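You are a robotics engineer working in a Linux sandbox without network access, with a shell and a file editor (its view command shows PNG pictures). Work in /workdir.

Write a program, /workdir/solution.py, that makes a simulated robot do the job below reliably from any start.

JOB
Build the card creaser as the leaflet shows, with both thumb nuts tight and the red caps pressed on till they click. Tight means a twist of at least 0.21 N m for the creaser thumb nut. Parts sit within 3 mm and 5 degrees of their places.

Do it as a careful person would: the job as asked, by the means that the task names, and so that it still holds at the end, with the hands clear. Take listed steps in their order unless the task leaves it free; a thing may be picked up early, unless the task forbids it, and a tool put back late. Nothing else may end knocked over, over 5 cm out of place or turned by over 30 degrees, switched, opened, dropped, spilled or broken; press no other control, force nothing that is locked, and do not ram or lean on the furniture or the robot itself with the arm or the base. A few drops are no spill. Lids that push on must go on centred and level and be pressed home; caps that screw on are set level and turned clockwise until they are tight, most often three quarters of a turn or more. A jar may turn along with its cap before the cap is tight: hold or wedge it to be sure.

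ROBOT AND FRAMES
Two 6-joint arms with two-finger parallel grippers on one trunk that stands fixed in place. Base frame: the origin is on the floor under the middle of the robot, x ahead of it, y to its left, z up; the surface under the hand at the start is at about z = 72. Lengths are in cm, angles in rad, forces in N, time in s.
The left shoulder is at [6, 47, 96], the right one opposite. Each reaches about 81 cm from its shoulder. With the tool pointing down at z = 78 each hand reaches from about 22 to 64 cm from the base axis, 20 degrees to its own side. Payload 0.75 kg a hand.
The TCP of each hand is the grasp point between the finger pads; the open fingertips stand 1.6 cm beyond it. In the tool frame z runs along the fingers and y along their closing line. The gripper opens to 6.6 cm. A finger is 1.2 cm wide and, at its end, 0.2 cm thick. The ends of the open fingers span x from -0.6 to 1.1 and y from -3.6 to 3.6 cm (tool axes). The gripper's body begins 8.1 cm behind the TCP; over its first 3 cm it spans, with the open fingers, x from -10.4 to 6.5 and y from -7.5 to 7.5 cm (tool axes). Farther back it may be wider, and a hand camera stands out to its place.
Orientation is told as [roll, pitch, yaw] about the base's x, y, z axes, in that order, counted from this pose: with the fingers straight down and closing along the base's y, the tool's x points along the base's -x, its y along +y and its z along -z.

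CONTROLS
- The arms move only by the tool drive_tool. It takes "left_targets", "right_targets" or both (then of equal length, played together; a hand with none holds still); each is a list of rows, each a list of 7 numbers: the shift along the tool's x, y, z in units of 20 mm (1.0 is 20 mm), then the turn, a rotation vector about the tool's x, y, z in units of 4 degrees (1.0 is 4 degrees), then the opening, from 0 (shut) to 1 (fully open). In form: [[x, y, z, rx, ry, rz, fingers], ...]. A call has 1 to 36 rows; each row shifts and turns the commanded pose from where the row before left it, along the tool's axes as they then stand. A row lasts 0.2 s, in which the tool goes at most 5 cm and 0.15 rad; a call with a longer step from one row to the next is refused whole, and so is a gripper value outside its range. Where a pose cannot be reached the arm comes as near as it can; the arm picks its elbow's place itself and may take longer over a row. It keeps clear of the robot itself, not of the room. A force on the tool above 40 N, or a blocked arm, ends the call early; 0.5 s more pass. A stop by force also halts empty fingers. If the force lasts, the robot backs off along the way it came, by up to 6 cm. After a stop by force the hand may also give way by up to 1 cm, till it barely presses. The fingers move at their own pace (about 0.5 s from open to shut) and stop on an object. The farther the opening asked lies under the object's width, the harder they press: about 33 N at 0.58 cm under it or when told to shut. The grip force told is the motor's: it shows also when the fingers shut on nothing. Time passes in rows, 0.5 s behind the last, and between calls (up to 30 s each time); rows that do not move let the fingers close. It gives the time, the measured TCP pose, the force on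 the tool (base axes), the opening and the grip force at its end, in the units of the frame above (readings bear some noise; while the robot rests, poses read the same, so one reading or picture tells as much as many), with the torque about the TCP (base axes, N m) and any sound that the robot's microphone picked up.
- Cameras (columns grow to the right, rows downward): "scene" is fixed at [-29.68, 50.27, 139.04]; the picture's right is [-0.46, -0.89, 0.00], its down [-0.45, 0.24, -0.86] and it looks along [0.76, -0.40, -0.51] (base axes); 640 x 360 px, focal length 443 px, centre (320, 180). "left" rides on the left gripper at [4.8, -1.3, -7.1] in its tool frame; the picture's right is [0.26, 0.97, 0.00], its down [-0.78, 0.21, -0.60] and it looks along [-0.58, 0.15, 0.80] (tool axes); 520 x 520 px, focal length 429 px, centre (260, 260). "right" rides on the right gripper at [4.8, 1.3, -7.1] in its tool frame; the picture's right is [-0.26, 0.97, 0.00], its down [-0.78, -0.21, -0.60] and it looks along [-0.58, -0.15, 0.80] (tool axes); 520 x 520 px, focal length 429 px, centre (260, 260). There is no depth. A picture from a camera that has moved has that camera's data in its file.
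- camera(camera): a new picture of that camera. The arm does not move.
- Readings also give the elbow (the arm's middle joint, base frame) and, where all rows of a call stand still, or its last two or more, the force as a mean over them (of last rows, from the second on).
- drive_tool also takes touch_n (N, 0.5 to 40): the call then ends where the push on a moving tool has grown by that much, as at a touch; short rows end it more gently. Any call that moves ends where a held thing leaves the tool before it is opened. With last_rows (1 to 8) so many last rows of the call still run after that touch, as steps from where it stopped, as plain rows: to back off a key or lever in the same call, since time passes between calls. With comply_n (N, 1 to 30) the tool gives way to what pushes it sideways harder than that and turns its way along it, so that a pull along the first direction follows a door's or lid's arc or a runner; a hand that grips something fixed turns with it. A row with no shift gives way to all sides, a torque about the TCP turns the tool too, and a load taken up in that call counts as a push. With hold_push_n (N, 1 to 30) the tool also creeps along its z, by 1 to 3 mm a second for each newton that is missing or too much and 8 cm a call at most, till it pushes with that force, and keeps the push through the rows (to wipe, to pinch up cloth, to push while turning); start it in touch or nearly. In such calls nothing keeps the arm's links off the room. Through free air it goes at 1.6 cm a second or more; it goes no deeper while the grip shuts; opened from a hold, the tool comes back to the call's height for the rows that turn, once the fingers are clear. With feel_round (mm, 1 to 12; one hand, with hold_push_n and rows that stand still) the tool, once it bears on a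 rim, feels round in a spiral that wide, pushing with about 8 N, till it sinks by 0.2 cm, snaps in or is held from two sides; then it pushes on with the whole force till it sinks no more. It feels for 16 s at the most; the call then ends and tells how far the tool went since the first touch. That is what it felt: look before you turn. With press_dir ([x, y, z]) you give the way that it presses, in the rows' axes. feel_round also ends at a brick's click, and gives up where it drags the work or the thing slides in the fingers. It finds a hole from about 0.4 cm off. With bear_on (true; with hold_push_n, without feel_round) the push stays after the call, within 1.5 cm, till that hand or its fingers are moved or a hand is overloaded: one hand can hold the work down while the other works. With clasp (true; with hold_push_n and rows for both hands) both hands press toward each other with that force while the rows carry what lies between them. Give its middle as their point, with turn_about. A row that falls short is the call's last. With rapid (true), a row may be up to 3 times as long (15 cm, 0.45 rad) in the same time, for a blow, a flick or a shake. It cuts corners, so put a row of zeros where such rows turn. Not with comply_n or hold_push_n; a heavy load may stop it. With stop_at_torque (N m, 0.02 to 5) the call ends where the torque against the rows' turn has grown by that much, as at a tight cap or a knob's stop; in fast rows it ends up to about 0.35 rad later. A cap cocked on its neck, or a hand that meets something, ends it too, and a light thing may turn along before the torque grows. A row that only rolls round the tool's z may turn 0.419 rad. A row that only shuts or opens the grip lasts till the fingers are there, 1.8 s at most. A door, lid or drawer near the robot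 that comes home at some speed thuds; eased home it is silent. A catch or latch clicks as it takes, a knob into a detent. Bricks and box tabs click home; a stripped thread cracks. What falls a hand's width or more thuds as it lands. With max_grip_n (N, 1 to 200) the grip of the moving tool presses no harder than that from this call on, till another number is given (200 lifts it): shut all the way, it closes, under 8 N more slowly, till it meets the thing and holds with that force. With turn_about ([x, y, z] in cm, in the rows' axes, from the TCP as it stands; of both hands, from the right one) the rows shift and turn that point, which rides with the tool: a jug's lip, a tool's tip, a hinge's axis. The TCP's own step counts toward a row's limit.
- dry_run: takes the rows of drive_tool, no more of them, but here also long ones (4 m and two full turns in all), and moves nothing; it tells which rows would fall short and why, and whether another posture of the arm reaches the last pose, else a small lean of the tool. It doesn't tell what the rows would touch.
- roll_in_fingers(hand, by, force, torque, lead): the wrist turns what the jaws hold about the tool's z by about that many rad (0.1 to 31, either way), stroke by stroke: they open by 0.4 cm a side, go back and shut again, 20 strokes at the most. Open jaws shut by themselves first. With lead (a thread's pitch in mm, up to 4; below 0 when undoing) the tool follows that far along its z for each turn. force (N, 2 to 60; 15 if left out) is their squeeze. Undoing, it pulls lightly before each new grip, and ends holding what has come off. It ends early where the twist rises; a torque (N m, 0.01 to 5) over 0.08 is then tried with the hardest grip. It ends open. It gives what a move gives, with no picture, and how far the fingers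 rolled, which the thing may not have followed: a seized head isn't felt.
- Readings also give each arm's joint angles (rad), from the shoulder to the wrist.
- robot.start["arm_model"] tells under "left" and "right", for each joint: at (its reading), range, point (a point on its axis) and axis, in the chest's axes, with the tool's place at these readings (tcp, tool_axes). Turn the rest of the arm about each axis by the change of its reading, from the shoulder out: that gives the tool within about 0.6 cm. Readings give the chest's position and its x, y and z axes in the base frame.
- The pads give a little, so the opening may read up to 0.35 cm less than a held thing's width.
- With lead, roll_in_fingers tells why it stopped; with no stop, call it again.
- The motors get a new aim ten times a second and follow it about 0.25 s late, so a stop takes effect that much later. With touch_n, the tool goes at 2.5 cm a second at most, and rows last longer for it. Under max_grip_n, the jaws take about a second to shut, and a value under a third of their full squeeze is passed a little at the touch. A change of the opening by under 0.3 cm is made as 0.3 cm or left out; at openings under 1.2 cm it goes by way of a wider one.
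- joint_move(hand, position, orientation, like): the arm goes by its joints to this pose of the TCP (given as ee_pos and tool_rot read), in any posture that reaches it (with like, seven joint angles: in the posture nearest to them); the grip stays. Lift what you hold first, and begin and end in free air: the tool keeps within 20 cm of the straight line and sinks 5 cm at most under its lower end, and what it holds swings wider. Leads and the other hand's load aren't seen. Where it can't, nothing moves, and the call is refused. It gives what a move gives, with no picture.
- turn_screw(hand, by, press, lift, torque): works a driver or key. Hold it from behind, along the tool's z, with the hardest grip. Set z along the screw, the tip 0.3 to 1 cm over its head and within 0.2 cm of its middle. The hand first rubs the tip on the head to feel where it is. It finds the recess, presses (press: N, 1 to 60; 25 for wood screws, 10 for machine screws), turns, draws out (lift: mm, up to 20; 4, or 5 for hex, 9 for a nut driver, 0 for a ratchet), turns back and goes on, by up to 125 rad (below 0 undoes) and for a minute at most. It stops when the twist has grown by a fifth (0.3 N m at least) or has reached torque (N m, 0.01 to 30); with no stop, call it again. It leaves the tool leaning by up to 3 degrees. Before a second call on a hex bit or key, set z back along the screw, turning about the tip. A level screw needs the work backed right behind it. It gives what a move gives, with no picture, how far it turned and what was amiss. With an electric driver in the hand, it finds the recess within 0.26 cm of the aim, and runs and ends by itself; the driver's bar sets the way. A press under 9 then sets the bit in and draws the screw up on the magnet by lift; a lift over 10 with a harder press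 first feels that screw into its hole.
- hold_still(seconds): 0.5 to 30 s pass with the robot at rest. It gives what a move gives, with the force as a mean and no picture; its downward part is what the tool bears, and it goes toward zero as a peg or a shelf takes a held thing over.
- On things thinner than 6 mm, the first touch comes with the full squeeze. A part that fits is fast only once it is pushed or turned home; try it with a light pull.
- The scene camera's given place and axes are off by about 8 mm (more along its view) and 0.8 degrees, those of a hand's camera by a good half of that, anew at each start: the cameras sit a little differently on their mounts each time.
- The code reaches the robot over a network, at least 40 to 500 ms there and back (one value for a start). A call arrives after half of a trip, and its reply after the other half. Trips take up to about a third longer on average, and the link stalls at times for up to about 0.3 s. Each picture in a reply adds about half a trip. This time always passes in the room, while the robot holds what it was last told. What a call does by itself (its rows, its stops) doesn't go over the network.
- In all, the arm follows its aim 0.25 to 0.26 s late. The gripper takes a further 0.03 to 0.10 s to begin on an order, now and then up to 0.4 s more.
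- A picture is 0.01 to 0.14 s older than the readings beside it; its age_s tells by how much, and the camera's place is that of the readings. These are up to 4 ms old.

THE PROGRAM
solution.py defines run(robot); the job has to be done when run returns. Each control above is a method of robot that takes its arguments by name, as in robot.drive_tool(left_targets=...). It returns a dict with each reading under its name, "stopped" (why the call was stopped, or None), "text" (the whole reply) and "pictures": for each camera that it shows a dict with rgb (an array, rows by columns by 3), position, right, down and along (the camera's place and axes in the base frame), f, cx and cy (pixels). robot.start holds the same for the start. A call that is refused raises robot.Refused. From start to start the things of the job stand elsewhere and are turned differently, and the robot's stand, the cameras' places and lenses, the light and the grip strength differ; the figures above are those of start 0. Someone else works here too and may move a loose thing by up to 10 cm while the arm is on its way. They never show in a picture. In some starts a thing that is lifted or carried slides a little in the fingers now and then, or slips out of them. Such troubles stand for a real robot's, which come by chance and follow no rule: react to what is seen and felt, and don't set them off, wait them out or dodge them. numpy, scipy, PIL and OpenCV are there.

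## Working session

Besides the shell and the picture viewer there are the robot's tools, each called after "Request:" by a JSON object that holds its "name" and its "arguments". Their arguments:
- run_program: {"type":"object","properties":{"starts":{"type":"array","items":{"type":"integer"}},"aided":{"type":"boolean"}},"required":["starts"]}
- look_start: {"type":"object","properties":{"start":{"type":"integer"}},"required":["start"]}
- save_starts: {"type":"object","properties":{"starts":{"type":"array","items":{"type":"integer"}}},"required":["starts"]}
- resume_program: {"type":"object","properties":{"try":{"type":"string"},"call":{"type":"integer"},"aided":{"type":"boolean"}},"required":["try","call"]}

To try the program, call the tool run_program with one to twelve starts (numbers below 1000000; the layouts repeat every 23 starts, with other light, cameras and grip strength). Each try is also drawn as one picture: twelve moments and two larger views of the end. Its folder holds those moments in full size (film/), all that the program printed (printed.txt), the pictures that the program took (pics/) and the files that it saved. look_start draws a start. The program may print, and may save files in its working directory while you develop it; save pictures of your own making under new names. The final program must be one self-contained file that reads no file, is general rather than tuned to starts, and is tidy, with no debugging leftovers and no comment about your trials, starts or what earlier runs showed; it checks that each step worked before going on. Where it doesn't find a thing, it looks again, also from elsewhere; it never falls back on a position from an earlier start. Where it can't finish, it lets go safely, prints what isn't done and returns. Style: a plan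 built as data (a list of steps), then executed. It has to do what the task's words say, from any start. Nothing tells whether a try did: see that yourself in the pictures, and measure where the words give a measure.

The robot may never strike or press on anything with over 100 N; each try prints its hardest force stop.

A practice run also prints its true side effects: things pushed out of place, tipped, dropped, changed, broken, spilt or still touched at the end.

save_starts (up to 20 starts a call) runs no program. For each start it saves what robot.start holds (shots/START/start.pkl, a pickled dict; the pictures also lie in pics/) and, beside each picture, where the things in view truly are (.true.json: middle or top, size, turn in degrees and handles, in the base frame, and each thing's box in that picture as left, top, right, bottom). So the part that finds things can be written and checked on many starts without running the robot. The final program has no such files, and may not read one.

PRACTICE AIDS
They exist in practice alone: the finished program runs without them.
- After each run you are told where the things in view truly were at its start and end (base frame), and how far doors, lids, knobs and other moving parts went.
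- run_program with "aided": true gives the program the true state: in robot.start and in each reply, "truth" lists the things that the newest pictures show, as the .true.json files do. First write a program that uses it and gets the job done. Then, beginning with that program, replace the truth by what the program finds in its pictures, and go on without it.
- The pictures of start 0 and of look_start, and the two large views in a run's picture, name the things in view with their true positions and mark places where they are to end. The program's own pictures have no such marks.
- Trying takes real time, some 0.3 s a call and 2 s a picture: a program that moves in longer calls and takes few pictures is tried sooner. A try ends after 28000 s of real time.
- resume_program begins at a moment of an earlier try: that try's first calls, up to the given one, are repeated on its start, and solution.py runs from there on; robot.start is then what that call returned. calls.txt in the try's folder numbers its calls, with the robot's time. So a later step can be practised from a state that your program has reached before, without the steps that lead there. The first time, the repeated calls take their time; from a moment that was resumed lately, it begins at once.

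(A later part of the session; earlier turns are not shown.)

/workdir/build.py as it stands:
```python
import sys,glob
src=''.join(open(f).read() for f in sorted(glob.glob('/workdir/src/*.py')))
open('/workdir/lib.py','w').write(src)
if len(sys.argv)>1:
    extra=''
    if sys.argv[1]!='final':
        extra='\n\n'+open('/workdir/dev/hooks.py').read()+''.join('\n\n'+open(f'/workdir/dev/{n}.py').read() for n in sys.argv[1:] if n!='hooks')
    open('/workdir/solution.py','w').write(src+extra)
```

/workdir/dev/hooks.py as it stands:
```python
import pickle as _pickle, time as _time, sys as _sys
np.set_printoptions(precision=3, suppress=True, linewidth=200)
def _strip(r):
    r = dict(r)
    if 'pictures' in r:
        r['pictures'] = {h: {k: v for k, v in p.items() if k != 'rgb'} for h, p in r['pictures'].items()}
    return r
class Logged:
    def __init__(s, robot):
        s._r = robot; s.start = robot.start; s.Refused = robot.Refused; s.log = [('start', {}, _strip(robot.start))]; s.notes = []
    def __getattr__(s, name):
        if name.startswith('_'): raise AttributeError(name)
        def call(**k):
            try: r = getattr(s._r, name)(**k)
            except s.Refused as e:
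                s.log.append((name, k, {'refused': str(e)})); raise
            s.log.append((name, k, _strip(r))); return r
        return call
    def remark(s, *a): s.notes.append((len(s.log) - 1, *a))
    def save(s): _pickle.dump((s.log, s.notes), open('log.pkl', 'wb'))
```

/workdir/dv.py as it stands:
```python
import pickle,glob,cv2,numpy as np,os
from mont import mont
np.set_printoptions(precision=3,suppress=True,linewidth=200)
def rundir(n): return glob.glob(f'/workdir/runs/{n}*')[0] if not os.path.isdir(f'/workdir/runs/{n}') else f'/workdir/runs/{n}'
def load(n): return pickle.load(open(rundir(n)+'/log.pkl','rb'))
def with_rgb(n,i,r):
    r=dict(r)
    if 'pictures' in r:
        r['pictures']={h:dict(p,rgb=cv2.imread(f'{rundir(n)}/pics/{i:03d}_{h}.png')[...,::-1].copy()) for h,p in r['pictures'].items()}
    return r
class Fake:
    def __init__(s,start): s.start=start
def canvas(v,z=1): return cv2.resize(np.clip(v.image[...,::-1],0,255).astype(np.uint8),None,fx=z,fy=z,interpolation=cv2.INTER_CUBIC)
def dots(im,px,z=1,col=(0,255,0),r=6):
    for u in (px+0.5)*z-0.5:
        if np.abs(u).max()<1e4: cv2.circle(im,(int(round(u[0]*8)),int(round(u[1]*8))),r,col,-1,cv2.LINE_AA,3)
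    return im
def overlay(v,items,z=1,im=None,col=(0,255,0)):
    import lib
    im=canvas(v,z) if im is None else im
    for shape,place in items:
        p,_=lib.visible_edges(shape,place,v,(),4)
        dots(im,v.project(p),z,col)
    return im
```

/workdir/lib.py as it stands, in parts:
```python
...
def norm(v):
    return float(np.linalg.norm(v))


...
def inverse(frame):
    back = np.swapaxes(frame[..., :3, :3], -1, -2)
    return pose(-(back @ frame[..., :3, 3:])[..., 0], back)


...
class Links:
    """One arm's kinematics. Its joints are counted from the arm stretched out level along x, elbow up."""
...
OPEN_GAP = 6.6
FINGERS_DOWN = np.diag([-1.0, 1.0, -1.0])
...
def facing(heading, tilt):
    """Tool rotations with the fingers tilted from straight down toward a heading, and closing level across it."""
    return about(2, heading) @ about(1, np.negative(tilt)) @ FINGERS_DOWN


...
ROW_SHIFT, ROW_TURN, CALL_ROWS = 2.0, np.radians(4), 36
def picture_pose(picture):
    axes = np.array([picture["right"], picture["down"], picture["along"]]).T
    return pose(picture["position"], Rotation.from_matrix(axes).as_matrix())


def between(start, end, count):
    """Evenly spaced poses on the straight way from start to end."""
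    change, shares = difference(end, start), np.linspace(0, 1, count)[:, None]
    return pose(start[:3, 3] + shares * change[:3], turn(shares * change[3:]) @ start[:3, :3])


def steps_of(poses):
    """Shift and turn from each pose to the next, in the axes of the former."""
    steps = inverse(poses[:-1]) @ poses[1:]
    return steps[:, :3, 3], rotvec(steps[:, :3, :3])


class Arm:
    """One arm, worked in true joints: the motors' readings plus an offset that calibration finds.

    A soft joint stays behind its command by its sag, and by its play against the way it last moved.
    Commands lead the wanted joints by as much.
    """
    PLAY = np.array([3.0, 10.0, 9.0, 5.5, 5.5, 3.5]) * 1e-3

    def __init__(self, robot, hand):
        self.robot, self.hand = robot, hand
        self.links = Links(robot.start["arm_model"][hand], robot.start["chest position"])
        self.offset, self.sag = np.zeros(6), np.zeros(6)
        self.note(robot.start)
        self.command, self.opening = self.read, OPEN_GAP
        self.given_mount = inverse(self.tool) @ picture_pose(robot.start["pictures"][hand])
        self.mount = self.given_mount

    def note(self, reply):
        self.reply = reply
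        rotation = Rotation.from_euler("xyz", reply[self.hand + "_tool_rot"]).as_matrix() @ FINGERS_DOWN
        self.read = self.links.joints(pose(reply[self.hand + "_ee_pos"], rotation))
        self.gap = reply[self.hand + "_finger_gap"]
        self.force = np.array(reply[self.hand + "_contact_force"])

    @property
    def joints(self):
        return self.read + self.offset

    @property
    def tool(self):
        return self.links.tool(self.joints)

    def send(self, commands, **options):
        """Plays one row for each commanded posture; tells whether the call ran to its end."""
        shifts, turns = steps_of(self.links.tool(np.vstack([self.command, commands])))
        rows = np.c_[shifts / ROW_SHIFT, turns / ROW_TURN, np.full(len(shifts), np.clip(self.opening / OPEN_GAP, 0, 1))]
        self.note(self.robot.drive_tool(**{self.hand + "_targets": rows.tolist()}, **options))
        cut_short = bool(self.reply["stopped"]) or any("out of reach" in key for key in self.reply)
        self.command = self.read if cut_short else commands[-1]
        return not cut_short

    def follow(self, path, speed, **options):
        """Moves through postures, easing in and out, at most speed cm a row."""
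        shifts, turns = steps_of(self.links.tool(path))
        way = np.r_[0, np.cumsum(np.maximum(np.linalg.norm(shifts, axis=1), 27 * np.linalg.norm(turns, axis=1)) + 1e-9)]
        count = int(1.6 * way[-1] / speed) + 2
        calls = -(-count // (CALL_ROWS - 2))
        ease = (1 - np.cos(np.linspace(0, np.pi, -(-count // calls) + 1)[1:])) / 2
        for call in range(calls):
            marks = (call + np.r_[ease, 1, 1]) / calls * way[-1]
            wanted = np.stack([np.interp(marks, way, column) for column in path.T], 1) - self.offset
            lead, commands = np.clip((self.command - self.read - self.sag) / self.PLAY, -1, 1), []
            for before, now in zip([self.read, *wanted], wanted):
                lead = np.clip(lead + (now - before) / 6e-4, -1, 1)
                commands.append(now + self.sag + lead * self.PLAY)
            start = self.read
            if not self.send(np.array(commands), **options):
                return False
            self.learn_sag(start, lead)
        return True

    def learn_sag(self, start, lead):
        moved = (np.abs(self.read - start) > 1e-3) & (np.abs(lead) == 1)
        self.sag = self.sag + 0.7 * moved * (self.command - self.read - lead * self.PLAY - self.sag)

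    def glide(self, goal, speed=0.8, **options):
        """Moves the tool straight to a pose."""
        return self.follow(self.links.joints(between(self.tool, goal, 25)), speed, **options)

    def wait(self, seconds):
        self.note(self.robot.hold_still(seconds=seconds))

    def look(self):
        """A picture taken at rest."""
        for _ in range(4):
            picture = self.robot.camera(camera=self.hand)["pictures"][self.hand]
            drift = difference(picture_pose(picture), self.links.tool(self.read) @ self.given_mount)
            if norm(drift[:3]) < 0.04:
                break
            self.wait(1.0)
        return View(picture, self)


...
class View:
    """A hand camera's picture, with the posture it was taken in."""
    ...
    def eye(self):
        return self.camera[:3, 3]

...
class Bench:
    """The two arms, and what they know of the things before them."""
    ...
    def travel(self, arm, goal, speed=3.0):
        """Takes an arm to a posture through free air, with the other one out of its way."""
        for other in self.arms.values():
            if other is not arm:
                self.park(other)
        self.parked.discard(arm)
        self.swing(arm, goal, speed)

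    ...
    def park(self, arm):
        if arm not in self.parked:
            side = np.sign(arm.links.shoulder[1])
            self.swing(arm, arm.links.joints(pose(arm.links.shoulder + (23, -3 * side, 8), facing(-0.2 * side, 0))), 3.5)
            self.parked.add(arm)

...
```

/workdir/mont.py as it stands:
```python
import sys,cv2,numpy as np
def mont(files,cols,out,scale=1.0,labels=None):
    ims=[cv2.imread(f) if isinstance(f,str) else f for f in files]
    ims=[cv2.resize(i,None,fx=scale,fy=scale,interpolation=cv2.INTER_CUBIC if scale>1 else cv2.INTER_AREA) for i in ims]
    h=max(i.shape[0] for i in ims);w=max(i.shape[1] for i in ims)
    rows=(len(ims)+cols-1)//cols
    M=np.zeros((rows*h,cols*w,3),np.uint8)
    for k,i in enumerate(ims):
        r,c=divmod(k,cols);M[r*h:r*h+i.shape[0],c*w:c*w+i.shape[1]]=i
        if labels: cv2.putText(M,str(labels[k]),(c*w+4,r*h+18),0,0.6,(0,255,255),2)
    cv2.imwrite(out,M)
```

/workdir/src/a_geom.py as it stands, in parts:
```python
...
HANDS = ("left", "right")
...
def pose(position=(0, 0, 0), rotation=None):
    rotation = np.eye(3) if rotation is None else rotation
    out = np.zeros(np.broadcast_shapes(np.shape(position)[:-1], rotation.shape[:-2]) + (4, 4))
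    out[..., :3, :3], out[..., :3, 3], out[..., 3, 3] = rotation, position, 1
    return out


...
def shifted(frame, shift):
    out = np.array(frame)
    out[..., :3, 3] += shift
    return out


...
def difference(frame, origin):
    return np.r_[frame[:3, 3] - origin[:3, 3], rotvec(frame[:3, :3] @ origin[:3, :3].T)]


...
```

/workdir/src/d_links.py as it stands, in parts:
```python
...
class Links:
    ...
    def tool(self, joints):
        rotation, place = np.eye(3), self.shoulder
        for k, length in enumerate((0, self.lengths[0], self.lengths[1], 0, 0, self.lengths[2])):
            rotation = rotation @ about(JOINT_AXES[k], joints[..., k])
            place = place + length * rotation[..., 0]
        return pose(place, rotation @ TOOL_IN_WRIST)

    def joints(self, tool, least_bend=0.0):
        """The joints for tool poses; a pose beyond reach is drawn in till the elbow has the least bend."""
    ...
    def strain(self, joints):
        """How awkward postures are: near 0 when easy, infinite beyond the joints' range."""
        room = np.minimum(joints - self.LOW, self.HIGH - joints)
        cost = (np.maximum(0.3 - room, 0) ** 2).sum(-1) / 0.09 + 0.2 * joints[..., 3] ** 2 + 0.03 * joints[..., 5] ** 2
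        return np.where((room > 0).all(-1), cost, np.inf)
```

```bash
cd /workdir && cat > dev/ctl.py <<'EOF'
def sync(arm, q):
    T = arm.links.tool(q - arm.offset)
    rpy = Rotation.from_matrix(T[:3, :3] @ FINGERS_DOWN).as_euler('xyz')
    arm.note(arm.robot.joint_move(hand=arm.hand, position=T[:3, 3].tolist(), orientation=rpy.tolist()))
    arm.command = q - arm.offset
def run(robot):
    robot = Logged(robot)
    try:
        b = Bench(robot)
        old = Arm.send
        tag = ['']
        def send(self, commands, **o):
            c0, r0 = self.command, self.read
            ok = old(self, commands, **o)
            robot.remark('send', tag[0], self.hand, c0, r0, commands, self.read, self.sag, self.force)
            return ok
        Arm.send = send
        for h in HANDS:
            arm = b.arms[h]; side = np.sign(arm.links.shoulder[1])
            sync(arm, arm.links.joints(pose(arm.links.shoulder + (23, -3 * side, 8), facing(-0.2 * side, 0))))
            b.parked.add(arm)
        print(arm.reply['text'][:60])
        rng = np.random.default_rng(1)
        for h in HANDS:
            arm = b.arms[h]; side = np.sign(arm.links.shoulder[1]); n = 0
            while n < 6:
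                p = np.array([rng.uniform(28, 55), side * rng.uniform(-10, 30), 93]); d = p - arm.links.shoulder
                T = pose(p, facing(np.arctan2(d[1], d[0]) + rng.uniform(-1, 1), rng.uniform(0, 0.6)))
                q = arm.links.joints(T)
                if not np.isfinite(arm.links.strain(q)): continue
                n += 1
                tag[0] = 'free'; b.travel(arm, q)
                arm.wait(1.0); robot.remark('wait', arm.read)
                for k in range(3):
                    tag[0] = 'fix'; arm.glide(T, 0.3); robot.remark('err', tag[0], difference(arm.tool, T))
                for k in range(3):
                    T = shifted(T, -1.0 * Z); tag[0] = 'down'; arm.glide(T, 0.4); robot.remark('err', tag[0], difference(arm.tool, T))
                for k in range(4):
                    T = shifted(T, rng.normal(0, 0.15, 3) * (1, 1, 0)); tag[0] = 'side'; arm.glide(T, 0.3); robot.remark('err', tag[0], difference(arm.tool, T))
                T = shifted(T, 4.0 * Z); tag[0] = 'up'; arm.glide(T, 0.8); robot.remark('err', tag[0], difference(arm.tool, T))
    finally:
        robot.save()
EOF
python3 build.py ctl
```

```text
(no output)
```

Request:
{"name": "run_program", "arguments": {"starts": [4]}}

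```text
start 4: the program ran to its end; ended at 341 s after 159 calls; force stops 0; side effects: none; picture: runs/010_start4/film.png
truly, at the start (base frame, cm): steel axle middle [46.0, -16.5, 79.0], turned -90.0 degrees; steel axle middle [46.0, -22.5, 79.0], turned -90.0 degrees; creasing wheel middle [23.4, 35.6, 73.9], turned 120.0 degrees; spacer ring middle [47.7, 14.1, 73.9], turned -143.0 degrees; creasing wheel middle [28.0, 26.5, 73.9], turned -90.0 degrees; spacer ring middle [53.3, 5.6, 73.4], turned -176.0 degrees; creasing wheel middle [47.1, 29.2, 73.9], turned 168.0 degrees; spacer ring middle [36.7, 28.1, 73.9], turned 174.0 degrees; creasing wheel middle [53.7, 21.7, 73.5], turned 164.0 degrees; spacer ring middle [52.2, -0.3, 73.9], turned -86.0 degrees; creasing wheel middle [36.9, 18.2, 73.9], turned 71.0 degrees; spacer ring middle [36.3, 36.5, 73.9], turned 146.0 degrees; post sleeve middle [23.7, 3.8, 76.8], turned 53.0 degrees; post sleeve middle [39.1, -30.0, 76.8], turned 47.0 degrees; bridge plate middle [46.5, 1.0, 73.7], turned -90.0 degrees; feed guide middle [46.0, -29.0, 77.8], turned -90.0 degrees
truly, at the end (base frame, cm): steel axle middle [46.0, -16.5, 79.0], turned -90.0 degrees; steel axle middle [46.0, -22.5, 79.0], turned -90.0 degrees; spacer ring middle [47.7, 14.1, 73.9], turned -143.0 degrees; spacer ring middle [53.3, 5.6, 73.4], turned -176.0 degrees; creasing wheel middle [47.1, 29.2, 73.9], turned 168.0 degrees; spacer ring middle [36.7, 28.1, 73.9], turned 174.0 degrees; creasing wheel middle [53.7, 21.7, 73.5], turned 164.0 degrees; spacer ring middle [52.2, -0.3, 73.9], turned -86.0 degrees; creasing wheel middle [36.9, 18.2, 73.9], turned 71.0 degrees; spacer ring middle [36.3, 36.5, 73.9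], turned 146.0 degrees; post sleeve middle [23.7, 3.8, 76.8], turned 53.0 degrees; post sleeve middle [39.1, -30.0, 76.8], turned 47.0 degrees; bridge plate middle [46.5, 1.0, 73.7], turned -90.0 degrees; feed guide middle [46.0, -29.0, 77.8], turned -90.0 degrees; creaser thumb nut middle [36.8, -13.0, 74.0], turned -36.0 degrees; creaser thumb nut middle [34.7, -22.9, 74.0], turned 35.0 degrees
clock: 3.5
left_ee_pos: [29.18, 43.92, 103.65]
left_tool_rot
```

```bash
cd /workdir && cat > t13.py <<'EOF'
from lib import *
from dv import *
import sys
L,N=load(sys.argv[1])
for n in N[:80]:
    if n[1]=='send':
        _,_,tag,h,c0,r0,cm,r,sag,F=n
        print(f'{tag:5s}',len(cm),'lag',((cm[-1]-r)*1e3).round(0).astype(int),'dcmd',((cm[-1]-c0)*1e3).round(0).astype(int),'dq',((r-r0)*1e3).round(0).astype(int),end=' ')
    elif n[1]=='err': print((n[3]*[10,10,10,57,57,57]).round(1))
    else: print('wait',((n[2]-r)*1e3).round(1))
for tag in ('fix','down','side','up'):
    E=np.array([n[3] for n in N if n[1]=='err' and n[2]==tag]);print(tag,(np.sqrt((E**2).mean(0))*[10,10,10,57,57,57]).round(2))
EOF
python3 t13.py 010
```

```text
free  21 lag [ 0 -4  0 -9 -3  3] dcmd [-147  485   26 -673 -746 1290] dq [-141  471   30 -667 -740 1297] wait [-0.3  0.2  0.9  0.7 -0.8 -0.3]
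fix   9 lag [  0 -21 -14  -1  -1  -1] dcmd [  8 -30 -24  -3  13   0] dq [  8 -13 -12 -12  12   5] [ 0.   0.4  0.5 -0.4  0.3  0. ]
fix   5 lag [ -3 -21  -1   0  -3  -3] dcmd [ -9  -1  19  16 -17 -10] dq [ -7  -1   7  16 -15  -8] [-0.7  1.  -2.1  0.5 -0.   0. ]
fix   5 lag [  2 -20 -13  -6   0   1] dcmd [  7   0 -21 -17  16  10] dq [  3  -1  -9 -11  12   5] [ 0.4 -0.6  1.7 -0.2  0.  -0.1]
down  8 lag [-4 -4  1 -2 -4  3] dcmd [ -6  39  36 -20 -41  30] dq [  0  23  22 -24 -37  28] [ 0.1  0.2 -2.  -0.1  0.2  0.4]
down  7 lag [ 0 -8  2  0 -4 -4] dcmd [ -1  17  12 -21 -22  34] dq [ -4  20  11 -23 -23  41] [-0.4 -1.6 -1.5  0.   0.  -0.4]
down  7 lag [ 1 -3 -1  1 -1 -7] dcmd [  9  17  13 -24 -24  30] dq [  7  13  17 -25 -27  32] [ 0.5  1.5  0.5 -0.  -0.3  0.2]
side  4 lag [  0  -2 -14  -8   6   7] dcmd [ -4   5 -25  13  16  -9] dq [ -2   4 -12  23   9 -22] [0.2 0.8 0.7 0.5 0.1 0. ]
side  5 lag [ 1 -5  1  1 -3 -5] dcmd [  6   3  18 -24 -11  21] dq [  5   6   3 -33  -3  33] [ 0.2 -0.9 -0.4 -0.4 -0.1 -0. ]
side  5 lag [  1 -27  -9  -4  -2   3] dcmd [  2 -22 -11  20  13 -14] dq [  2  -1  -1  26  12 -21] [-2.3  0.9 -1.9  0.3  0.7 -0.2]
side  6 lag [ -1 -25  -7 -10  -4   8] dcmd [ -8   0   1 -19 -19  12] dq [ -6  -1  -1 -13 -17   7] [ 0.9 -1.2  0.1 -0.  -0.2  0.1]
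up    11 lag [  2 -24 -17   2   7  -4] dcmd [   8  -77  -67  105  119 -132] dq [   5  -78  -57   93  108 -120] [ 0.7  0.5  0.4 -0.  -0.3 -0.1]
free  17 lag [ -3  -6 -15   1   1  -5] dcmd [-711  370 -574  547  353 -669] dq [-706  352 -576  548  360 -668] wait [-0.1  0.6 -1.3  0.   0.7 -0.1]
fix   4 lag [ -1 -29   1  -8  -4   2] dcmd [  2 -21  19  -8 -15  -2] dq [ -1   0   5   1 -11  -8] [ 0.  -0.2 -1.9  0.1 -0.   0.3]
fix   5 lag [  3 -28 -12  -4  -2   2] dcmd [  4   0 -19  -4  14  11] dq [ 1 -1 -7 -8 12 11] [-1.1 -0.5  0.5  0.   0.4 -0.2]
fix   5 lag [  2 -28   1   2  -6  -3] dcmd [  0   0  22  15 -17 -10] dq [  1   0   9   9 -13  -5] [ 0.8  0.7 -2.1  0.1 -0.1  0. ]
down  7 lag [-3 -4  0 -5 -4  2] dcmd [ -6  30  16 -14 -25  10] dq [  0   6  17  -7 -27   5] [-0.1 -0.1  0.2 -0.2  0.   0. ]
down  8 lag [-1 -5 -2 -4 -1  7] dcmd [ -1  12  15  11 -26   2] dq [ -3  13  17  10 -29  -2] [ 0.1  0.1 -0.7  0.2 -0.4 -0.1]
down  7 lag [ 4 -8  4 -7 -4  8] dcmd [  8  12  15 -13 -25   6] dq [  3  15   9  -9 -22   5] [ 0.7 -0.6 -0.1  0.  -0.   0.1]
side  4 lag [ -1 -29   3  -3  -4   7] dcmd [ -5 -21   2   0  -1   1] dq [ 0  0  3 -4  0  2] [-0.3  0.1 -0.8  0.   0.2  0.1]
side  6 lag [ -2  -7 -11  -2  -1   1] dcmd [ -4  33 -40  14  19 -11] dq [ -3  12 -26  12  16  -5] [ 1.   1.3  0.8  0.5 -0.2 -0.1]
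side  5 lag [-3 -7  0 -5 -4 -2] dcmd [ -2   1  19 -17 -17  -1] dq [ -1   1   8 -13 -14   3] [-0.9  0.1 -1.5 -0.1  0.2 -0. ]
side  5 lag [  5 -32   0  -1   5   7] dcmd [ 10 -28   9  13  11  10] dq [ 3 -2  9  9  1  2] [-0.3  0.8 -3.1  0.5 -0.  -0.2]
up    12 lag [  2 -32 -17  -3   4   3] dcmd [  1 -46 -91   1 114 -19] dq [  4 -47 -74   3 116 -16] [ 1.3  1.1 -0.5  0.2 -0.   0.3]
free  29 lag [  4 -11  -7  -1  -2  -1] dcmd [  316   316  -476   118   288 -1504] dq [  314   295  -486   117   294 -1500] wait [ 0.1 -0.3  0.8 -0.  -0.5  0.1]
fix   5 lag [  2 -12   0   2  -2  -2] dcmd [  1   0  25 -12 -15  -2] dq [  3   1  18 -16 -15  -1] [-1.2 -1.6 -2.6 -0.7  0.4  0. ]
fix   6 lag [ -5 -17  -8   7   2  -1] dcmd [ -7  -4 -24  21  18  -1] dq [  0   2 -16  16  14  -2] [ 1.3  0.4  1.3  0.  -0.1  0.1]
fix   5 lag [ -2 -32   0   0  -3   1] dcmd [  0 -16  23 -12 -14   4] dq [-2 -2 16 -5 -9  2] [-1.4 -0.5 -2.5 -0.1  0.3 -0.1]
down  7 lag [ 1 -9  0  6 -6 -2] dcmd [  6  24  20  14 -26  -4] dq [  2   2  20   8 -23  -1] [ 0.4  1.7  0.6  0.2 -0.1  0. ]
down  8 lag [ -1 -10  -1  -3  -2   4] dcmd [ -5   7  22 -14 -30  -1] dq [ -3   8  23  -5 -34  -6] [-0.5 -1.1 -0.6 -0.1 -0.   0.2]
down  7 lag [ 2 -7  2  0 -3 -1] dcmd [  7   7  20  12 -26  10] dq [  4   4  17   9 -24  14] [ 2.4  2.   2.3  0.2 -0.5 -0.5]
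side  7 lag [ -3  -6 -18  -3   6  -2] dcmd [-12   6 -23 -11  14 -19] dq [ -8   5  -4  -9   4 -17] [-0.6 -0.1  0.7 -0.   0.   0.1]
side  5 lag [  0  -9 -10   0  -1   2] dcmd [ -2   7 -11   6   4   1] dq [ -4  10 -19   3  11  -4] [-0.4 -0.8  0.7  0.2  0.   0.1]
side  4 lag [ 3 -9 -2 -1  0  4] dcmd [  3   2  17  -5 -13   3] dq [  0   1   9  -5 -14   2] [-0.5 -0.5 -2.5 -0.1  0.  -0. ]
side  5 lag [  4 -14 -10   3   2   3] dcmd [  3  -2 -24  12  18   0] dq [  2   2 -16   8  15   1] [ 1.7  1.4  1.   0.3 -0.2  0. ]
up    11 lag [  1 -39 -13  -7   2   7] dcmd [ -7 -36 -96 -16 115   2] dq [ -5 -11 -93  -6 115  -2] [-1.3 -0.8 -5.2  0.4  0.5  0. ]
free  7 lag [  2 -35   0   5  -3   3] dcmd [  55 -116  249   59 -212  241] dq [  54 -120  237   48 -207  245] wait [ 0.  -0.7  0.5 -0.   0.2  0.1]
fix   5 lag [ -4 -12 -18   5   7  -3] dcmd [ -9  21 -22   0  15  -9] dq [-4 -2 -5  0  4 -4] [ 0.1  0.4  1.4 -0.1 -0.1  0.1]
fix   4 lag [ -5  -9 -16   4   3   1] dcmd [-1  2 -1  0  1  6] dq [ 0  0 -3  1  5  3] [ 0.2  0.7  2.6 -0.  -0.1 -0.1]
fix   5 lag [ -4 -12   1   1  -3  -4] dcmd [  0   0  19  -9 -14  -6] dq [ 0  3  2 -7 -8 -1] [ 0.  -1.1  0.3 -0.4  0.   0. ]
fix [0.84 0.83 2.76 0.35 0.28 0.17]
down [0.8  0.94 1.78 0.24 0.26 0.2 ]
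side [0.96 0.97 2.25 0.29 0.26 0.24]
up [1.32 1.04 2.34 0.25 0.27 0.12]
```

```bash
cd /workdir && cat > dev/ctl.py <<'EOF'
def sync(arm, q):
    T = arm.links.tool(q - arm.offset)
    rpy = Rotation.from_matrix(T[:3, :3] @ FINGERS_DOWN).as_euler('xyz')
    arm.note(arm.robot.joint_move(hand=arm.hand, position=T[:3, 3].tolist(), orientation=rpy.tolist()))
    arm.command = q - arm.offset
def run(robot):
    robot = Logged(robot)
    try:
        b = Bench(robot)
        arm = b.arms['right']
        q = arm.links.joints(pose((42, -15, 93), facing(0.7, 0.3)))
        sync(arm, q)
        def step(tag, dq, n=1, pad=2, **o):
            c = arm.command
            arm.send(np.array([c + dq * min(1, (k + 1) / n) for k in range(n + pad)]), **o)
            robot.remark(tag, arm.command, arm.read, arm.reply['clock'])
        E = np.eye(6)
        for k in range(6): step('zero', 0 * E[0])
        for k in range(8): step('tiny', 1e-5 * E[0])
        for k in range(14): step('j0+1', 1e-3 * E[0])
        for k in range(14): step('j0-1 slow', -1e-3 * E[0], 8)
        for k in range(10): step('j0+5', 5e-3 * E[0], 1)
        for k in range(10): step('j0-5 slow', -5e-3 * E[0], 10)
        for k in range(10): step('j0+5 nopad', 5e-3 * E[0], 3, 0)
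        for k in range(10): step('j0-5 touch', -5e-3 * E[0], 3, 0, touch_n=30)
    finally:
        robot.save()
EOF
python3 build.py ctl
```

```text
(no output)
```

Request:
{"name": "run_program", "arguments": {"starts": [4]}}

```text
start 4: the program ran to its end; ended at 144 s after 83 calls; force stops 0; side effects: none; picture: runs/011_start4/film.png
truly, at the start (base frame, cm): steel axle middle [46.0, -16.5, 79.0], turned -90.0 degrees; steel axle middle [46.0, -22.5, 79.0], turned -90.0 degrees; creasing wheel middle [23.4, 35.6, 73.9], turned 120.0 degrees; spacer ring middle [47.7, 14.1, 73.9], turned -143.0 degrees; creasing wheel middle [28.0, 26.5, 73.9], turned -90.0 degrees; spacer ring middle [53.3, 5.6, 73.4], turned -176.0 degrees; creasing wheel middle [47.1, 29.2, 73.9], turned 168.0 degrees; spacer ring middle [36.7, 28.1, 73.9], turned 174.0 degrees; creasing wheel middle [53.7, 21.7, 73.5], turned 164.0 degrees; spacer ring middle [52.2, -0.3, 73.9], turned -86.0 degrees; creasing wheel middle [36.9, 18.2, 73.9], turned 71.0 degrees; spacer ring middle [36.3, 36.5, 73.9], turned 146.0 degrees; post sleeve middle [23.7, 3.8, 76.8], turned 53.0 degrees; post sleeve middle [39.1, -30.0, 76.8], turned 47.0 degrees; bridge plate middle [46.5, 1.0, 73.7], turned -90.0 degrees; feed guide middle [46.0, -29.0, 77.8], turned -90.0 degrees
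truly, at the end (base frame, cm): steel axle middle [46.0, -16.5, 79.0], turned -90.0 degrees; steel axle middle [46.0, -22.5, 79.0], turned -90.0 degrees; spacer ring middle [47.7, 14.1, 73.9], turned -143.0 degrees; creasing wheel middle [28.0, 26.5, 73.9], turned -90.0 degrees; spacer ring middle [53.3, 5.6, 73.4], turned -176.0 degrees; creasing wheel middle [47.1, 29.2, 73.9], turned 168.0 degrees; spacer ring middle [36.7, 28.1, 73.9], turned 174.0 degrees; creasing wheel middle [53.7, 21.7, 73.5], turned 164.0 degrees; spacer ring middle [52.2, -0.3, 73.9], turned -86.0 degrees; creasing wheel middle [36.9, 18.2, 73.9], turned 71.0 degrees; spacer ring middle [36.3, 36.5, 73.9], turned 146.0 degrees; post sleeve middle [23.7, 3.8, 76.8], turned 53.0 degrees; post sleeve middle [39.1, -30.0, 76.8], turned 47.0 degrees; bridge plate middle [46.5, 1.0, 73.7], turned -90.0 degrees; feed guide middle [46.0, -29.0, 77.8], turned -90.0 degrees; creaser thumb nut middle [36.8, -13.0, 74.0], turned -36.0 degrees
```

```bash
cd /workdir && cat > t14.py <<'EOF'
from lib import *
from dv import *
import sys,itertools
L,N=load(sys.argv[1])
for tag,g in itertools.groupby(N,key=lambda n:n[1]):
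    g=list(g);lag=np.array([n[2]-n[3] for n in g])*1e3
    print(tag,'dt',round(g[-1][4]-g[-2][4],1));print(lag.T.round(1))
EOF
python3 t14.py 011
```

```text
zero dt 1.3
[[ -1.6  -1.4  -1.2  -1.4  -1.2  -1.2]
 [-30.8 -30.  -29.8 -29.5 -29.1 -27. ]
 [ -0.3  -1.1  -1.4  -1.6  -1.7  -4.7]
 [ -0.2  -0.3  -0.3  -0.3  -0.4  -0.2]
 [ -6.   -5.9  -5.8  -6.   -6.2  -3.3]
 [ -3.6  -3.4  -3.2  -3.3  -3.1  -3.2]]
tiny dt 1.3
[[ -1.   -1.1  -0.9  -0.9  -0.3  -0.2   0.    0. ]
 [-26.6 -26.5 -26.2 -25.9 -24.5 -24.1 -24.1 -24. ]
 [ -4.8  -4.7  -4.8  -4.5  -6.1  -6.2  -5.6  -5.4]
 [ -0.3   0.1   0.   -0.   -2.6  -2.7  -2.8  -2.8]
 [ -3.5  -3.8  -4.   -4.6  -2.4  -2.6  -3.3  -3.6]
 [ -3.   -4.3  -4.1  -4.1  -1.9  -1.7  -1.5  -1.5]]
j0+1 dt 1.3
[[  1.2   2.2   2.8   3.7   3.4   2.9   3.7   2.7   3.5   2.2   1.2   2.    2.8   3.8]
 [-23.6 -22.5 -22.4 -22.  -21.8 -21.3 -20.9 -21.5 -21.5 -21.  -20.8 -20.9 -20.1 -20. ]
 [ -5.5  -7.3  -7.2  -7.3  -6.9  -6.5  -7.   -6.9  -6.4  -5.   -5.   -4.6  -5.8  -5.6]
 [ -2.8  -2.7  -1.8  -1.7  -2.   -1.8  -1.7  -1.   -0.9  -0.2   0.5   0.6  -0.6  -0.6]
 [ -3.8  -1.1  -1.5  -1.6  -2.3  -3.1  -2.   -1.6  -2.   -3.9  -4.2  -4.6  -2.1  -2.4]
 [ -1.3  -1.4   2.5   2.4   3.2   2.6   2.4   0.   -0.2  -2.9  -5.3  -5.5  -1.1  -1.1]]
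j0-1 slow dt 2.7
[[  2.5   1.4  -0.5   1.4   2.6   5.    4.3   6.    5.4   6.7   7.2   7.4   6.6   8.3]
 [-19.8 -19.3 -19.1 -18.8 -17.7 -17.4 -17.3 -17.7 -17.3 -17.1 -16.  -15.9 -15.7 -15.9]
 [ -5.5  -5.9  -5.2  -6.1  -6.2  -7.1  -6.9  -4.8  -5.4  -6.1  -7.   -7.2  -7.5  -6.9]
 [ -0.5  -2.1  -1.8  -2.8  -4.4  -4.1  -4.2  -5.2  -5.4  -7.   -6.8  -7.2  -7.2  -6.5]
 [ -2.7  -0.7  -1.7  -1.1  -2.    0.6   0.3  -3.4  -3.2  -2.7  -0.8  -0.7  -0.6  -1.1]
 [ -1.4   4.3   3.3   6.7   4.9   4.2   4.6   7.8   8.2   6.7   6.1   7.5   7.7   8.9]]
j0+5 dt 1.2
[[ 14.3  14.9  14.2  16.8  16.7  13.   15.   13.2  13.6  13.2]
 [-15.9 -15.4 -14.7 -14.6 -14.4 -15.9 -14.2 -15.1 -15.4 -15. ]
 [ -6.9  -7.7  -8.7  -8.8  -8.4  -6.8  -9.7  -8.7  -7.9  -8.6]
 [ -9.4 -11.5 -10.6 -13.7 -14.6 -10.  -13.2  -8.3 -11.   -9.6]
 [ -1.   -0.7  -0.3  -0.2  -0.8  -5.1   5.2   3.    2.5   1.9]
 [ 11.6  11.6   8.4  11.9  11.5   5.9  10.9   8.   10.1   8.7]]
j0-5 slow dt 3.0
[[ 11.4   8.6   8.3   6.9   5.2   3.7   2.6   1.8   2.9   0. ]
 [-14.  -13.3 -12.8 -12.9 -12.5 -13.2 -12.8 -13.4 -13.2 -13.2]
 [-10.2 -10.7 -13.1 -11.5 -12.4 -11.9 -12.  -10.3  -9.9 -10.3]
 [-10.7 -10.2  -6.9  -7.1  -6.9  -9.   -4.8  -6.5  -5.9  -7.5]
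 [  2.4   3.3   4.1   2.6   3.1   2.4  -1.1  -2.1  -2.7  -2.3]
 [ 12.5   7.6   3.3   4.1   3.3   3.1  -4.4  -2.2  -0.6  -2.4]]
j0+5 nopad dt 1.2
[[  5.5   1.3   5.7   3.8   6.3   4.6   6.4   3.8   3.6   2.9]
 [-13.2 -12.2 -12.1 -12.3 -12.9 -11.7 -12.8 -13.2 -12.8 -12.5]
 [-10.3 -10.8 -11.3 -10.9 -10.4 -11.8  -9.5  -9.6  -9.8 -10.1]
 [ -8.8   1.   -3.4  -2.6  -3.9  -4.4  -7.   -5.8  -2.1  -2. ]
 [ -2.2  -1.1  -0.6  -0.7  -0.6  -0.3  -1.5  -5.1  -5.4   3.7]
 [ -5.  -13.1  -5.2 -11.4  -7.2 -12.4  -7.   -8.5 -13.8 -12.6]]
j0-5 touch dt 1.3
[[ -1.7  -2.   -0.6  -2.4   0.1  -1.9  -2.5   0.4  -1.5  -2. ]
 [-12.6 -12.3 -12.6 -12.5 -12.1 -12.9 -13.1 -11.6 -12.7 -12.8]
 [-10.1 -10.1 -10.   -9.8  -9.6  -8.9  -8.5 -11.5 -11.3 -11.5]
 [ -2.3  -1.9  -3.4   0.8  -7.7  -1.   -0.9  -1.8   0.9   2.6]
 [  3.7   3.5   3.7   3.3   1.    0.8   0.6   4.2   5.    5.2]
 [ -8.2  -9.7  -4.4 -11.7  -7.8 -13.   -9.8  -6.5 -11.9 -10.6]]
```

```bash
cd /workdir && cat > t15.py <<'EOF'
from lib import *
from dv import *
L,N=load('011')
for k,a,r in L[1:34]:
    print(r['right_ee_pos'],r['right_tool_rot'],[x for i,x in enumerate(r['right_joint angles']) if i!=2],r['left_ee_pos'],r['left_tool_rot'])
EOF
python3 t15.py
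```

```text
[41.78, -15.09, 91.48] [0.0, -0.263, 0.698] [0.731, 0.323, 1.651, -0.01, 0.906, 0.038] [38.09, 17.0, 98.45] [0.01, 0.01, -0.004]
[41.77, -15.1, 91.48] [0.0, -0.263, 0.698] [0.731, 0.321, 1.653, -0.01, 0.904, 0.038] [38.08, 17.0, 98.44] [0.01, 0.01, -0.004]
[41.76, -15.12, 91.49] [0.0, -0.263, 0.698] [0.731, 0.321, 1.655, -0.01, 0.904, 0.038] [38.08, 17.0, 98.44] [0.01, 0.01, -0.004]
[41.76, -15.13, 91.49] [0.0, -0.263, 0.698] [0.731, 0.321, 1.655, -0.01, 0.904, 0.038] [38.07, 17.01, 98.43] [0.01, 0.01, -0.004]
[41.75, -15.13, 91.5] [0.0, -0.263, 0.698] [0.731, 0.319, 1.655, -0.01, 0.902, 0.038] [38.07, 17.01, 98.42] [0.01, 0.01, -0.004]
[41.75, -15.14, 91.51] [0.0, -0.263, 0.698] [0.731, 0.319, 1.656, -0.01, 0.902, 0.038] [38.07, 17.01, 98.42] [0.01, 0.01, -0.004]
[41.73, -15.16, 91.53] [0.0, -0.265, 0.698] [0.731, 0.319, 1.656, -0.01, 0.902, 0.038] [38.06, 17.01, 98.42] [0.01, 0.01, -0.004]
[41.73, -15.17, 91.54] [0.0, -0.265, 0.698] [0.731, 0.319, 1.656, -0.01, 0.902, 0.038] [38.06, 17.01, 98.41] [0.01, 0.01, -0.004]
[41.73, -15.17, 91.55] [0.0, -0.265, 0.697] [0.731, 0.318, 1.656, -0.01, 0.902, 0.038] [38.06, 17.02, 98.41] [0.01, 0.01, -0.004]
[41.73, -15.18, 91.56] [0.0, -0.265, 0.697] [0.731, 0.318, 1.656, -0.01, 0.902, 0.038] [38.06, 17.02, 98.41] [0.01, 0.01, -0.004]
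[41.73, -15.18, 91.58] [0.0, -0.265, 0.697] [0.731, 0.318, 1.658, -0.01, 0.902, 0.038] [38.06, 17.02, 98.41] [0.01, 0.01, -0.004]
[41.72, -15.17, 91.61] [0.002, -0.267, 0.697] [0.731, 0.316, 1.658, -0.01, 0.902, 0.038] [38.06, 17.02, 98.41] [0.01, 0.01, -0.004]
[41.72, -15.18, 91.62] [0.002, -0.267, 0.697] [0.731, 0.316, 1.658, -0.01, 0.902, 0.038] [38.04, 17.02, 98.4] [0.01, 0.01, -0.004]
[41.73, -15.18, 91.64] [0.002, -0.267, 0.697] [0.731, 0.316, 1.658, -0.01, 0.902, 0.038] [38.04, 17.02, 98.4] [0.01, 0.01, -0.004]
[41.73, -15.18, 91.65] [0.002, -0.267, 0.697] [0.731, 0.316, 1.658, -0.01, 0.902, 0.038] [38.04, 17.02, 98.4] [0.01, 0.01, -0.004]
[41.73, -15.19, 91.66] [0.002, -0.267, 0.697] [0.731, 0.316, 1.658, -0.01, 0.901, 0.038] [38.04, 17.02, 98.4] [0.01, 0.01, -0.004]
[41.73, -15.19, 91.67] [0.002, -0.269, 0.697] [0.731, 0.314, 1.658, -0.01, 0.901, 0.038] [38.04, 17.02, 98.41] [0.01, 0.01, -0.004]
[41.73, -15.19, 91.68] [0.0, -0.269, 0.702] [0.731, 0.314, 1.658, -0.01, 0.901, 0.033] [38.04, 17.02, 98.41] [0.01, 0.01, -0.004]
[41.72, -15.19, 91.69] [0.0, -0.269, 0.702] [0.731, 0.314, 1.658, -0.01, 0.901, 0.033] [38.04, 17.02, 98.41] [0.01, 0.01, -0.004]
[41.68, -15.14, 91.71] [0.0, -0.269, 0.704] [0.733, 0.314, 1.658, -0.01, 0.901, 0.033] [38.04, 17.02, 98.41] [0.01, 0.01, -0.004]
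[41.63, -15.09, 91.74] [0.0, -0.269, 0.705] [0.733, 0.314, 1.658, -0.01, 0.901, 0.033] [38.04, 17.02, 98.41] [0.01, 0.01, -0.004]
[41.63, -15.08, 91.75] [0.0, -0.27, 0.705] [0.733, 0.312, 1.658, -0.01, 0.901, 0.033] [38.04, 17.02, 98.41] [0.01, 0.01, -0.004]
[41.58, -15.01, 91.73] [0.0, -0.27, 0.705] [0.735, 0.312, 1.658, -0.01, 0.901, 0.035] [38.04, 17.02, 98.41] [0.01, 0.01, -0.004]
[41.58, -15.0, 91.74] [0.0, -0.27, 0.705] [0.735, 0.312, 1.658, -0.01, 0.901, 0.035] [38.04, 17.02, 98.41] [0.01, 0.01, -0.004]
[41.52, -14.92, 91.8] [0.0, -0.27, 0.705] [0.738, 0.312, 1.658, -0.01, 0.901, 0.038] [38.04, 17.02, 98.41] [0.01, 0.01, -0.004]
[41.46, -14.86, 91.81] [0.0, -0.27, 0.705] [0.74, 0.312, 1.658, -0.012, 0.901, 0.04] [38.04, 17.02, 98.41] [0.01, 0.01, -0.004]
[41.46, -14.85, 91.82] [0.0, -0.27, 0.705] [0.74, 0.312, 1.658, -0.012, 0.901, 0.04] [38.04, 17.02, 98.41] [0.01, 0.01, -0.004]
[41.45, -14.82, 91.83] [0.0, -0.272, 0.709] [0.742, 0.312, 1.658, -0.012, 0.901, 0.038] [38.04, 17.02, 98.41] [0.01, 0.009, -0.004]
[41.45, -14.82, 91.84] [0.0, -0.272, 0.709] [0.742, 0.312, 1.658, -0.012, 0.901, 0.038] [38.04, 17.02, 98.42] [0.01, 0.009, -0.004]
[41.44, -14.81, 91.85] [0.0, -0.272, 0.709] [0.742, 0.311, 1.658, -0.012, 0.901, 0.038] [38.04, 17.02, 98.42] [0.01, 0.009, -0.004]
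[41.44, -14.77, 91.87] [0.0, -0.274, 0.714] [0.742, 0.311, 1.658, -0.01, 0.899, 0.033] [38.04, 17.02, 98.42] [0.01, 0.009, -0.004]
[41.42, -14.74, 91.9] [0.0, -0.274, 0.714] [0.742, 0.311, 1.658, -0.01, 0.899, 0.031] [38.04, 17.02, 98.42] [0.01, 0.009, -0.004]
[41.49, -14.84, 91.89] [0.0, -0.274, 0.714] [0.74, 0.311, 1.658, -0.009, 0.899, 0.03] [38.04, 17.02, 98.42] [0.009, 0.009, -0.004]
```

```bash
cd /workdir && python3 - <<'EOF'
s=open('src/e_arm.py').read()
a=s.index('class Arm:')
s=s[:a]+'''class Arm:
    """One arm, worked in true joints: the motors' readings plus an offset that calibration finds.

    A soft joint stays behind its command by its sag, and by its play against the way it last moved;
    at rest it slowly creeps out of that play. Commands lead the wanted joints by as much.
    """
    PLAY = np.array([2.8, 9.0, 6.5, 3.5, 3.5, 3.0]) * 1e-3
    CREEP_SECONDS = 40

    def __init__(self, robot, hand):
        self.robot, self.hand = robot, hand
        self.links = Links(robot.start["arm_model"][hand], robot.start["chest position"])
        self.offset, self.sag, self.lead = np.zeros((3, 6))
        self.reply, self.opening, self.touching = robot.start, OPEN_GAP, False
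        self.wait(1.5)
        self.command = self.read
        self.given_mount = inverse(self.tool) @ picture_pose(robot.camera(camera=hand)["pictures"][hand])
        self.mount = self.given_mount

    def note(self, reply):
        self.lead = self.lead * np.exp((self.reply["clock"] - reply["clock"]) / self.CREEP_SECONDS)
        self.reply = reply
        rotation = Rotation.from_euler("xyz", reply[self.hand + "_tool_rot"]).as_matrix() @ FINGERS_DOWN
        self.read = self.links.joints(pose(reply[self.hand + "_ee_pos"], rotation))
        self.gap = reply[self.hand + "_finger_gap"]
        self.force = np.array(reply[self.hand + "_contact_force"])

    @property
    def joints(self):
        return self.read + self.offset

    @property
    def tool(self):
        return self.links.tool(self.joints)

    def wait(self, seconds):
        self.note(self.robot.hold_still(seconds=seconds))

    def send(self, commands, **options):
        """Plays one row for each commanded posture; tells whether the call ran to its end."""
        shifts, turns = steps_of(self.links.tool(np.vstack([self.command, commands])))
        rows = np.c_[shifts / ROW_SHIFT, turns / ROW_TURN, np.full(len(shifts), np.clip(self.opening / OPEN_GAP, 0, 1))]
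        self.note(self.robot.drive_tool(**{self.hand + "_targets": rows.tolist()}, **options))
        cut_short = bool(self.reply["stopped"]) or any("out of reach" in key for key in self.reply)
        self.command = self.read if cut_short else commands[-1]
        return not cut_short

    def follow(self, path, speed, **options):
        """Moves through postures, the first being the present one, easing in and out at up to speed cm a row."""
        if not self.touching:
            self.sag = self.command - (path[0] - self.offset) - self.lead * self.PLAY
        shifts, turns = steps_of(self.links.tool(path))
        way = np.r_[0, np.cumsum(np.maximum(np.linalg.norm(shifts, axis=1), 27 * np.linalg.norm(turns, axis=1)) + 1e-9)]
        count = int(1.6 * way[-1] / speed) + 2
        calls = -(-count // (CALL_ROWS - 2))
        ease = (1 - np.cos(np.linspace(0, np.pi, -(-count // calls) + 1))) / 2
        for call in range(calls):
            marks = (call + np.r_[ease, 1, 1]) / calls * way[-1]
            wanted = np.stack([np.interp(marks, way, column) for column in path.T], 1) - self.offset
            leads = list(itertools.accumulate(np.diff(wanted, axis=0), initial=self.lead,
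                                              func=lambda lead, step: np.clip(lead + step / 5e-4, -1, 1)))
            done = self.send((wanted + self.sag + np.array(leads) * self.PLAY)[1:], **options)
            self.lead = leads[-1] if done else np.zeros(6)
            if not done:
                return False
        return True

    def glide(self, goal, speed=0.8, **options):
        """Moves the tool straight to a pose. A turn too small to be read reliably is left out."""
        start = self.tool
        if norm(difference(goal, start)[3:]) < 0.009:
            start = pose(start[:3, 3], goal[:3, :3])
        return self.follow(self.links.joints(between(start, goal, 25)), speed, **options)

    def settle(self, goal, within=(0.05, 0.12), tries=6):
        """Brings the tool to a pose, to within so much sideways and up or down."""
        for _ in range(tries):
            miss = difference(goal, self.tool)
            if norm(miss[:2]) < within[0] and abs(miss[2]) < within[1] and norm(miss[3:]) < 0.012:
                break
            self.glide(goal, 0.5)

    def look(self):
        self.wait(0.5)
        return View(self.robot.camera(camera=self.hand)["pictures"][self.hand], self)
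'''
open('src/e_arm.py','w').write(s)
EOF
cat > dev/ctl.py <<'EOF'
def run(robot):
    robot = Logged(robot)
    try:
        b = Bench(robot)
        for arm in b.arms.values(): b.park(arm)
        rng = np.random.default_rng(1)
        def mv(tag, T, sp):
            l0, c0, r0, p0 = arm.lead, arm.command, arm.read, arm.tool
            arm.glide(T, sp); robot.remark('err', tag, difference(arm.tool, T), l0, arm.lead, arm.sag, arm.links.joints(T), arm.links.joints(pose(arm.tool[:3, 3], T[:3, :3])), arm.hand)
        for h in HANDS:
            arm = b.arms[h]; side = np.sign(arm.links.shoulder[1]); n = 0
            while n < 6:
                p = np.array([rng.uniform(28, 55), side * rng.uniform(-10, 30), 93]); d = p - arm.links.shoulder
                T = pose(p, facing(np.arctan2(d[1], d[0]) + rng.uniform(-1, 1), rng.uniform(0, 0.6)))
                q = arm.links.joints(T)
                if not np.isfinite(arm.links.strain(q)): continue
                n += 1
                b.travel(arm, arm.links.joints(shifted(T, 3 * Z))); robot.remark('err', 'free', difference(arm.tool, shifted(T, 3 * Z)))
                mv('approach', T, 0.8)
                for k in range(3): mv(f'fix{k}', T, 0.5)
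                for k in range(2):
                    T = shifted(T, -1.0 * Z); mv(f'down{k}', T, 0.4)
                for k in range(3):
                    T = shifted(T, rng.normal(0, 0.15, 3) * (1, 1, 0)); mv('side', T, 0.5); mv('sidefix', T, 0.5)
                T = shifted(T, -0.5 * Z); mv('downs', T, 0.4)
                T = shifted(T, 4.0 * Z); mv('up', T, 0.8)
    finally:
        robot.save()
EOF
python3 build.py ctl
cat > t13.py <<'EOF'
from lib import *
from dv import *
import sys
for run in sys.argv[1:]:
  L,N=load(run)
  for tag in dict.fromkeys(n[2] for n in N):
    E=np.array([n[3] for n in N if n[1]=='err' and n[2]==tag]);print(tag,(np.sqrt((E**2).mean(0))*[10,10,10,57,57,57]).round(2))
  M=[n for n in N if len(n)>5 and n[2] not in('approach','up')]
  for h in HANDS:
    m=[n for n in M if n[-1]==h];dl=np.array([n[5]-n[4] for n in m]);e=np.array([n[8]-n[7] for n in m])*1e3
    print(h,'overshoot per lead',((dl*e).sum(0)/(dl*dl).sum(0)).round(2),'rms',e.std(0).round(2))
EOF
```

```text
(no output)
```

Request:
{"name": "run_program", "arguments": {"starts": [4,30]}}

```text
start 4: the program ran to its end; ended at 374 s after 187 calls; force stops 0; side effects: none; picture: runs/012_start4/film.png
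truly, at the start (base frame, cm): steel axle middle [46.0, -16.5, 79.0], turned -90.0 degrees; steel axle middle [46.0, -22.5, 79.0], turned -90.0 degrees; creasing wheel middle [23.4, 35.6, 73.9], turned 120.0 degrees; spacer ring middle [47.7, 14.1, 73.9], turned -143.0 degrees; creasing wheel middle [28.0, 26.5, 73.9], turned -90.0 degrees; spacer ring middle [53.3, 5.6, 73.4], turned -176.0 degrees; creasing wheel middle [47.1, 29.2, 73.9], turned 168.0 degrees; spacer ring middle [36.7, 28.1, 73.9], turned 174.0 degrees; creasing wheel middle [53.7, 21.7, 73.5], turned 164.0 degrees; spacer ring middle [52.2, -0.3, 73.9], turned -86.0 degrees; creasing wheel middle [36.9, 18.2, 73.9], turned 71.0 degrees; spacer ring middle [36.3, 36.5, 73.9], turned 146.0 degrees; post sleeve middle [23.7, 3.8, 76.8], turned 53.0 degrees; post sleeve middle [39.1, -30.0, 76.8], turned 47.0 degrees; bridge plate middle [46.5, 1.0, 73.7], turned -90.0 degrees; feed guide middle [46.0, -29.0, 77.8], turned -90.0 degrees
truly, at the end (base frame, cm): steel axle middle [46.0, -16.5, 79.0], turned -90.0 degrees; steel axle middle [46.0, -22.5, 79.0], turned -90.0 degrees; creasing wheel middle [23.4, 35.6, 73.9], turned 120.0 degrees; spacer ring middle [47.7, 14.1, 73.9], turned -143.0 degrees; creasing wheel middle [28.0, 26.5, 73.9], turned -90.0 degrees; spacer ring middle [53.3, 5.6, 73.4], turned -176.0 degrees; creasing wheel middle [47.1, 29.2, 73.9], turned 168.0 degrees; spacer ring middle [36.7, 28.1, 73.9], turned 174.0 degrees; creasing wheel middle [53.7, 21.7, 73.5], turned 164.0 degrees; spacer ring middle [52.2, -0.3, 73.9], turned -86.0 degrees; creasing wheel middle [36.9, 18.2, 73.9], turned 71.0 degrees; spacer ring middle [36.3, 36.5, 73.9], turned 146.0 degrees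; post sleeve middle [23.7, 3.8, 76.8], turned 53.0 degrees; post sleeve middle [39.1, -30.0, 76.8], turned 47.0 degrees; bridge plate middle [46.5, 1.0, 73.7], turned -90.0 degrees; feed guide middle [46.0, -29.0, 77.8], turned -90.0 degrees

start 30: the program ran to its end; ended at 354 s after 187 calls; force stops 0; side effects: none; picture: runs/012_start30/film.png
truly, at the start (base frame, cm): steel axle middle [51.0, -21.5, 79.0], turned -90.0 degrees; steel axle middle [51.0, -27.5, 79.0], turned -90.0 degrees; creasing wheel middle [48.4, 25.3, 73.9], turned 92.0 degrees; spacer ring middle [54.4, 23.3, 73.9], turned 107.0 degrees; creasing wheel middle [34.0, 26.1, 73.9], turned 93.0 degrees; spacer ring middle [26.7, 17.2, 73.4], turned 80.0 degrees; creasing wheel middle [41.9, 12.1, 73.9], turned -10.0 degrees; spacer ring middle [29.3, 1.3, 73.9], turned 39.0 degrees; creasing wheel middle [41.5, 30.0, 73.9], turned -90.0 degrees; spacer ring middle [56.4, -9.5, 73.9], turned -64.0 degrees; creasing wheel middle [41.5, 21.5, 73.9], turned -90.0 degrees; spacer ring middle [55.3, 17.9, 73.9], turned 155.0 degrees; post sleeve middle [28.9, -9.4, 76.8], turned -30.0 degrees; post sleeve middle [28.0, -26.1, 76.8], turned -166.0 degrees; bridge plate middle [55.9, 1.1, 73.7], turned 140.0 degrees; feed guide middle [51.0, -34.0, 77.8], turned -90.0 degrees
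truly, at the end (base frame, cm): steel axle middle [51.0, -21.5, 79.0], turned -90.0 degrees; steel axle middle [51.0, -27.5, 79.0], turned -90.0 degrees; creasing wheel middle [48.4, 25.3, 73.9], turned 92.0 degrees; spacer ring middle [54.4, 23.3, 73.9], turned 107.0 degrees; creasing wheel middle [34.0, 26.1, 73.9], turned 93.0 degrees; creasing wheel middle [41.9, 12.1, 73.9], turned -10.0 degrees; spacer ring middle [29.3, 1.3, 73.9], turned 39.0 degrees; creasing wheel middle [41.5, 30.0, 73.9], turned -90.0 degrees; spacer ring middle [56.4, -9.5, 73.9], turned -64.0 degrees; creasing wheel middle [41.5, 21.5, 73.9], turned -90.0 degrees; spacer ring middle [55.3, 17.9, 73.9], turned 155.0 degrees; post sleeve middle [28.9, -9.4, 76.8], turned -30.0 degrees; post sleeve middle [28.0, -26.1, 76.8], turned -166.0 degrees; bridge plate middle [55.9, 1.1, 73.7], turned 140.0 degrees; feed guide middle [51.0, -34.0, 77.8], turned -90.0 degrees; creaser thumb nut middle [35.6, -35.8, 74.0], turned 98.0 degrees
```

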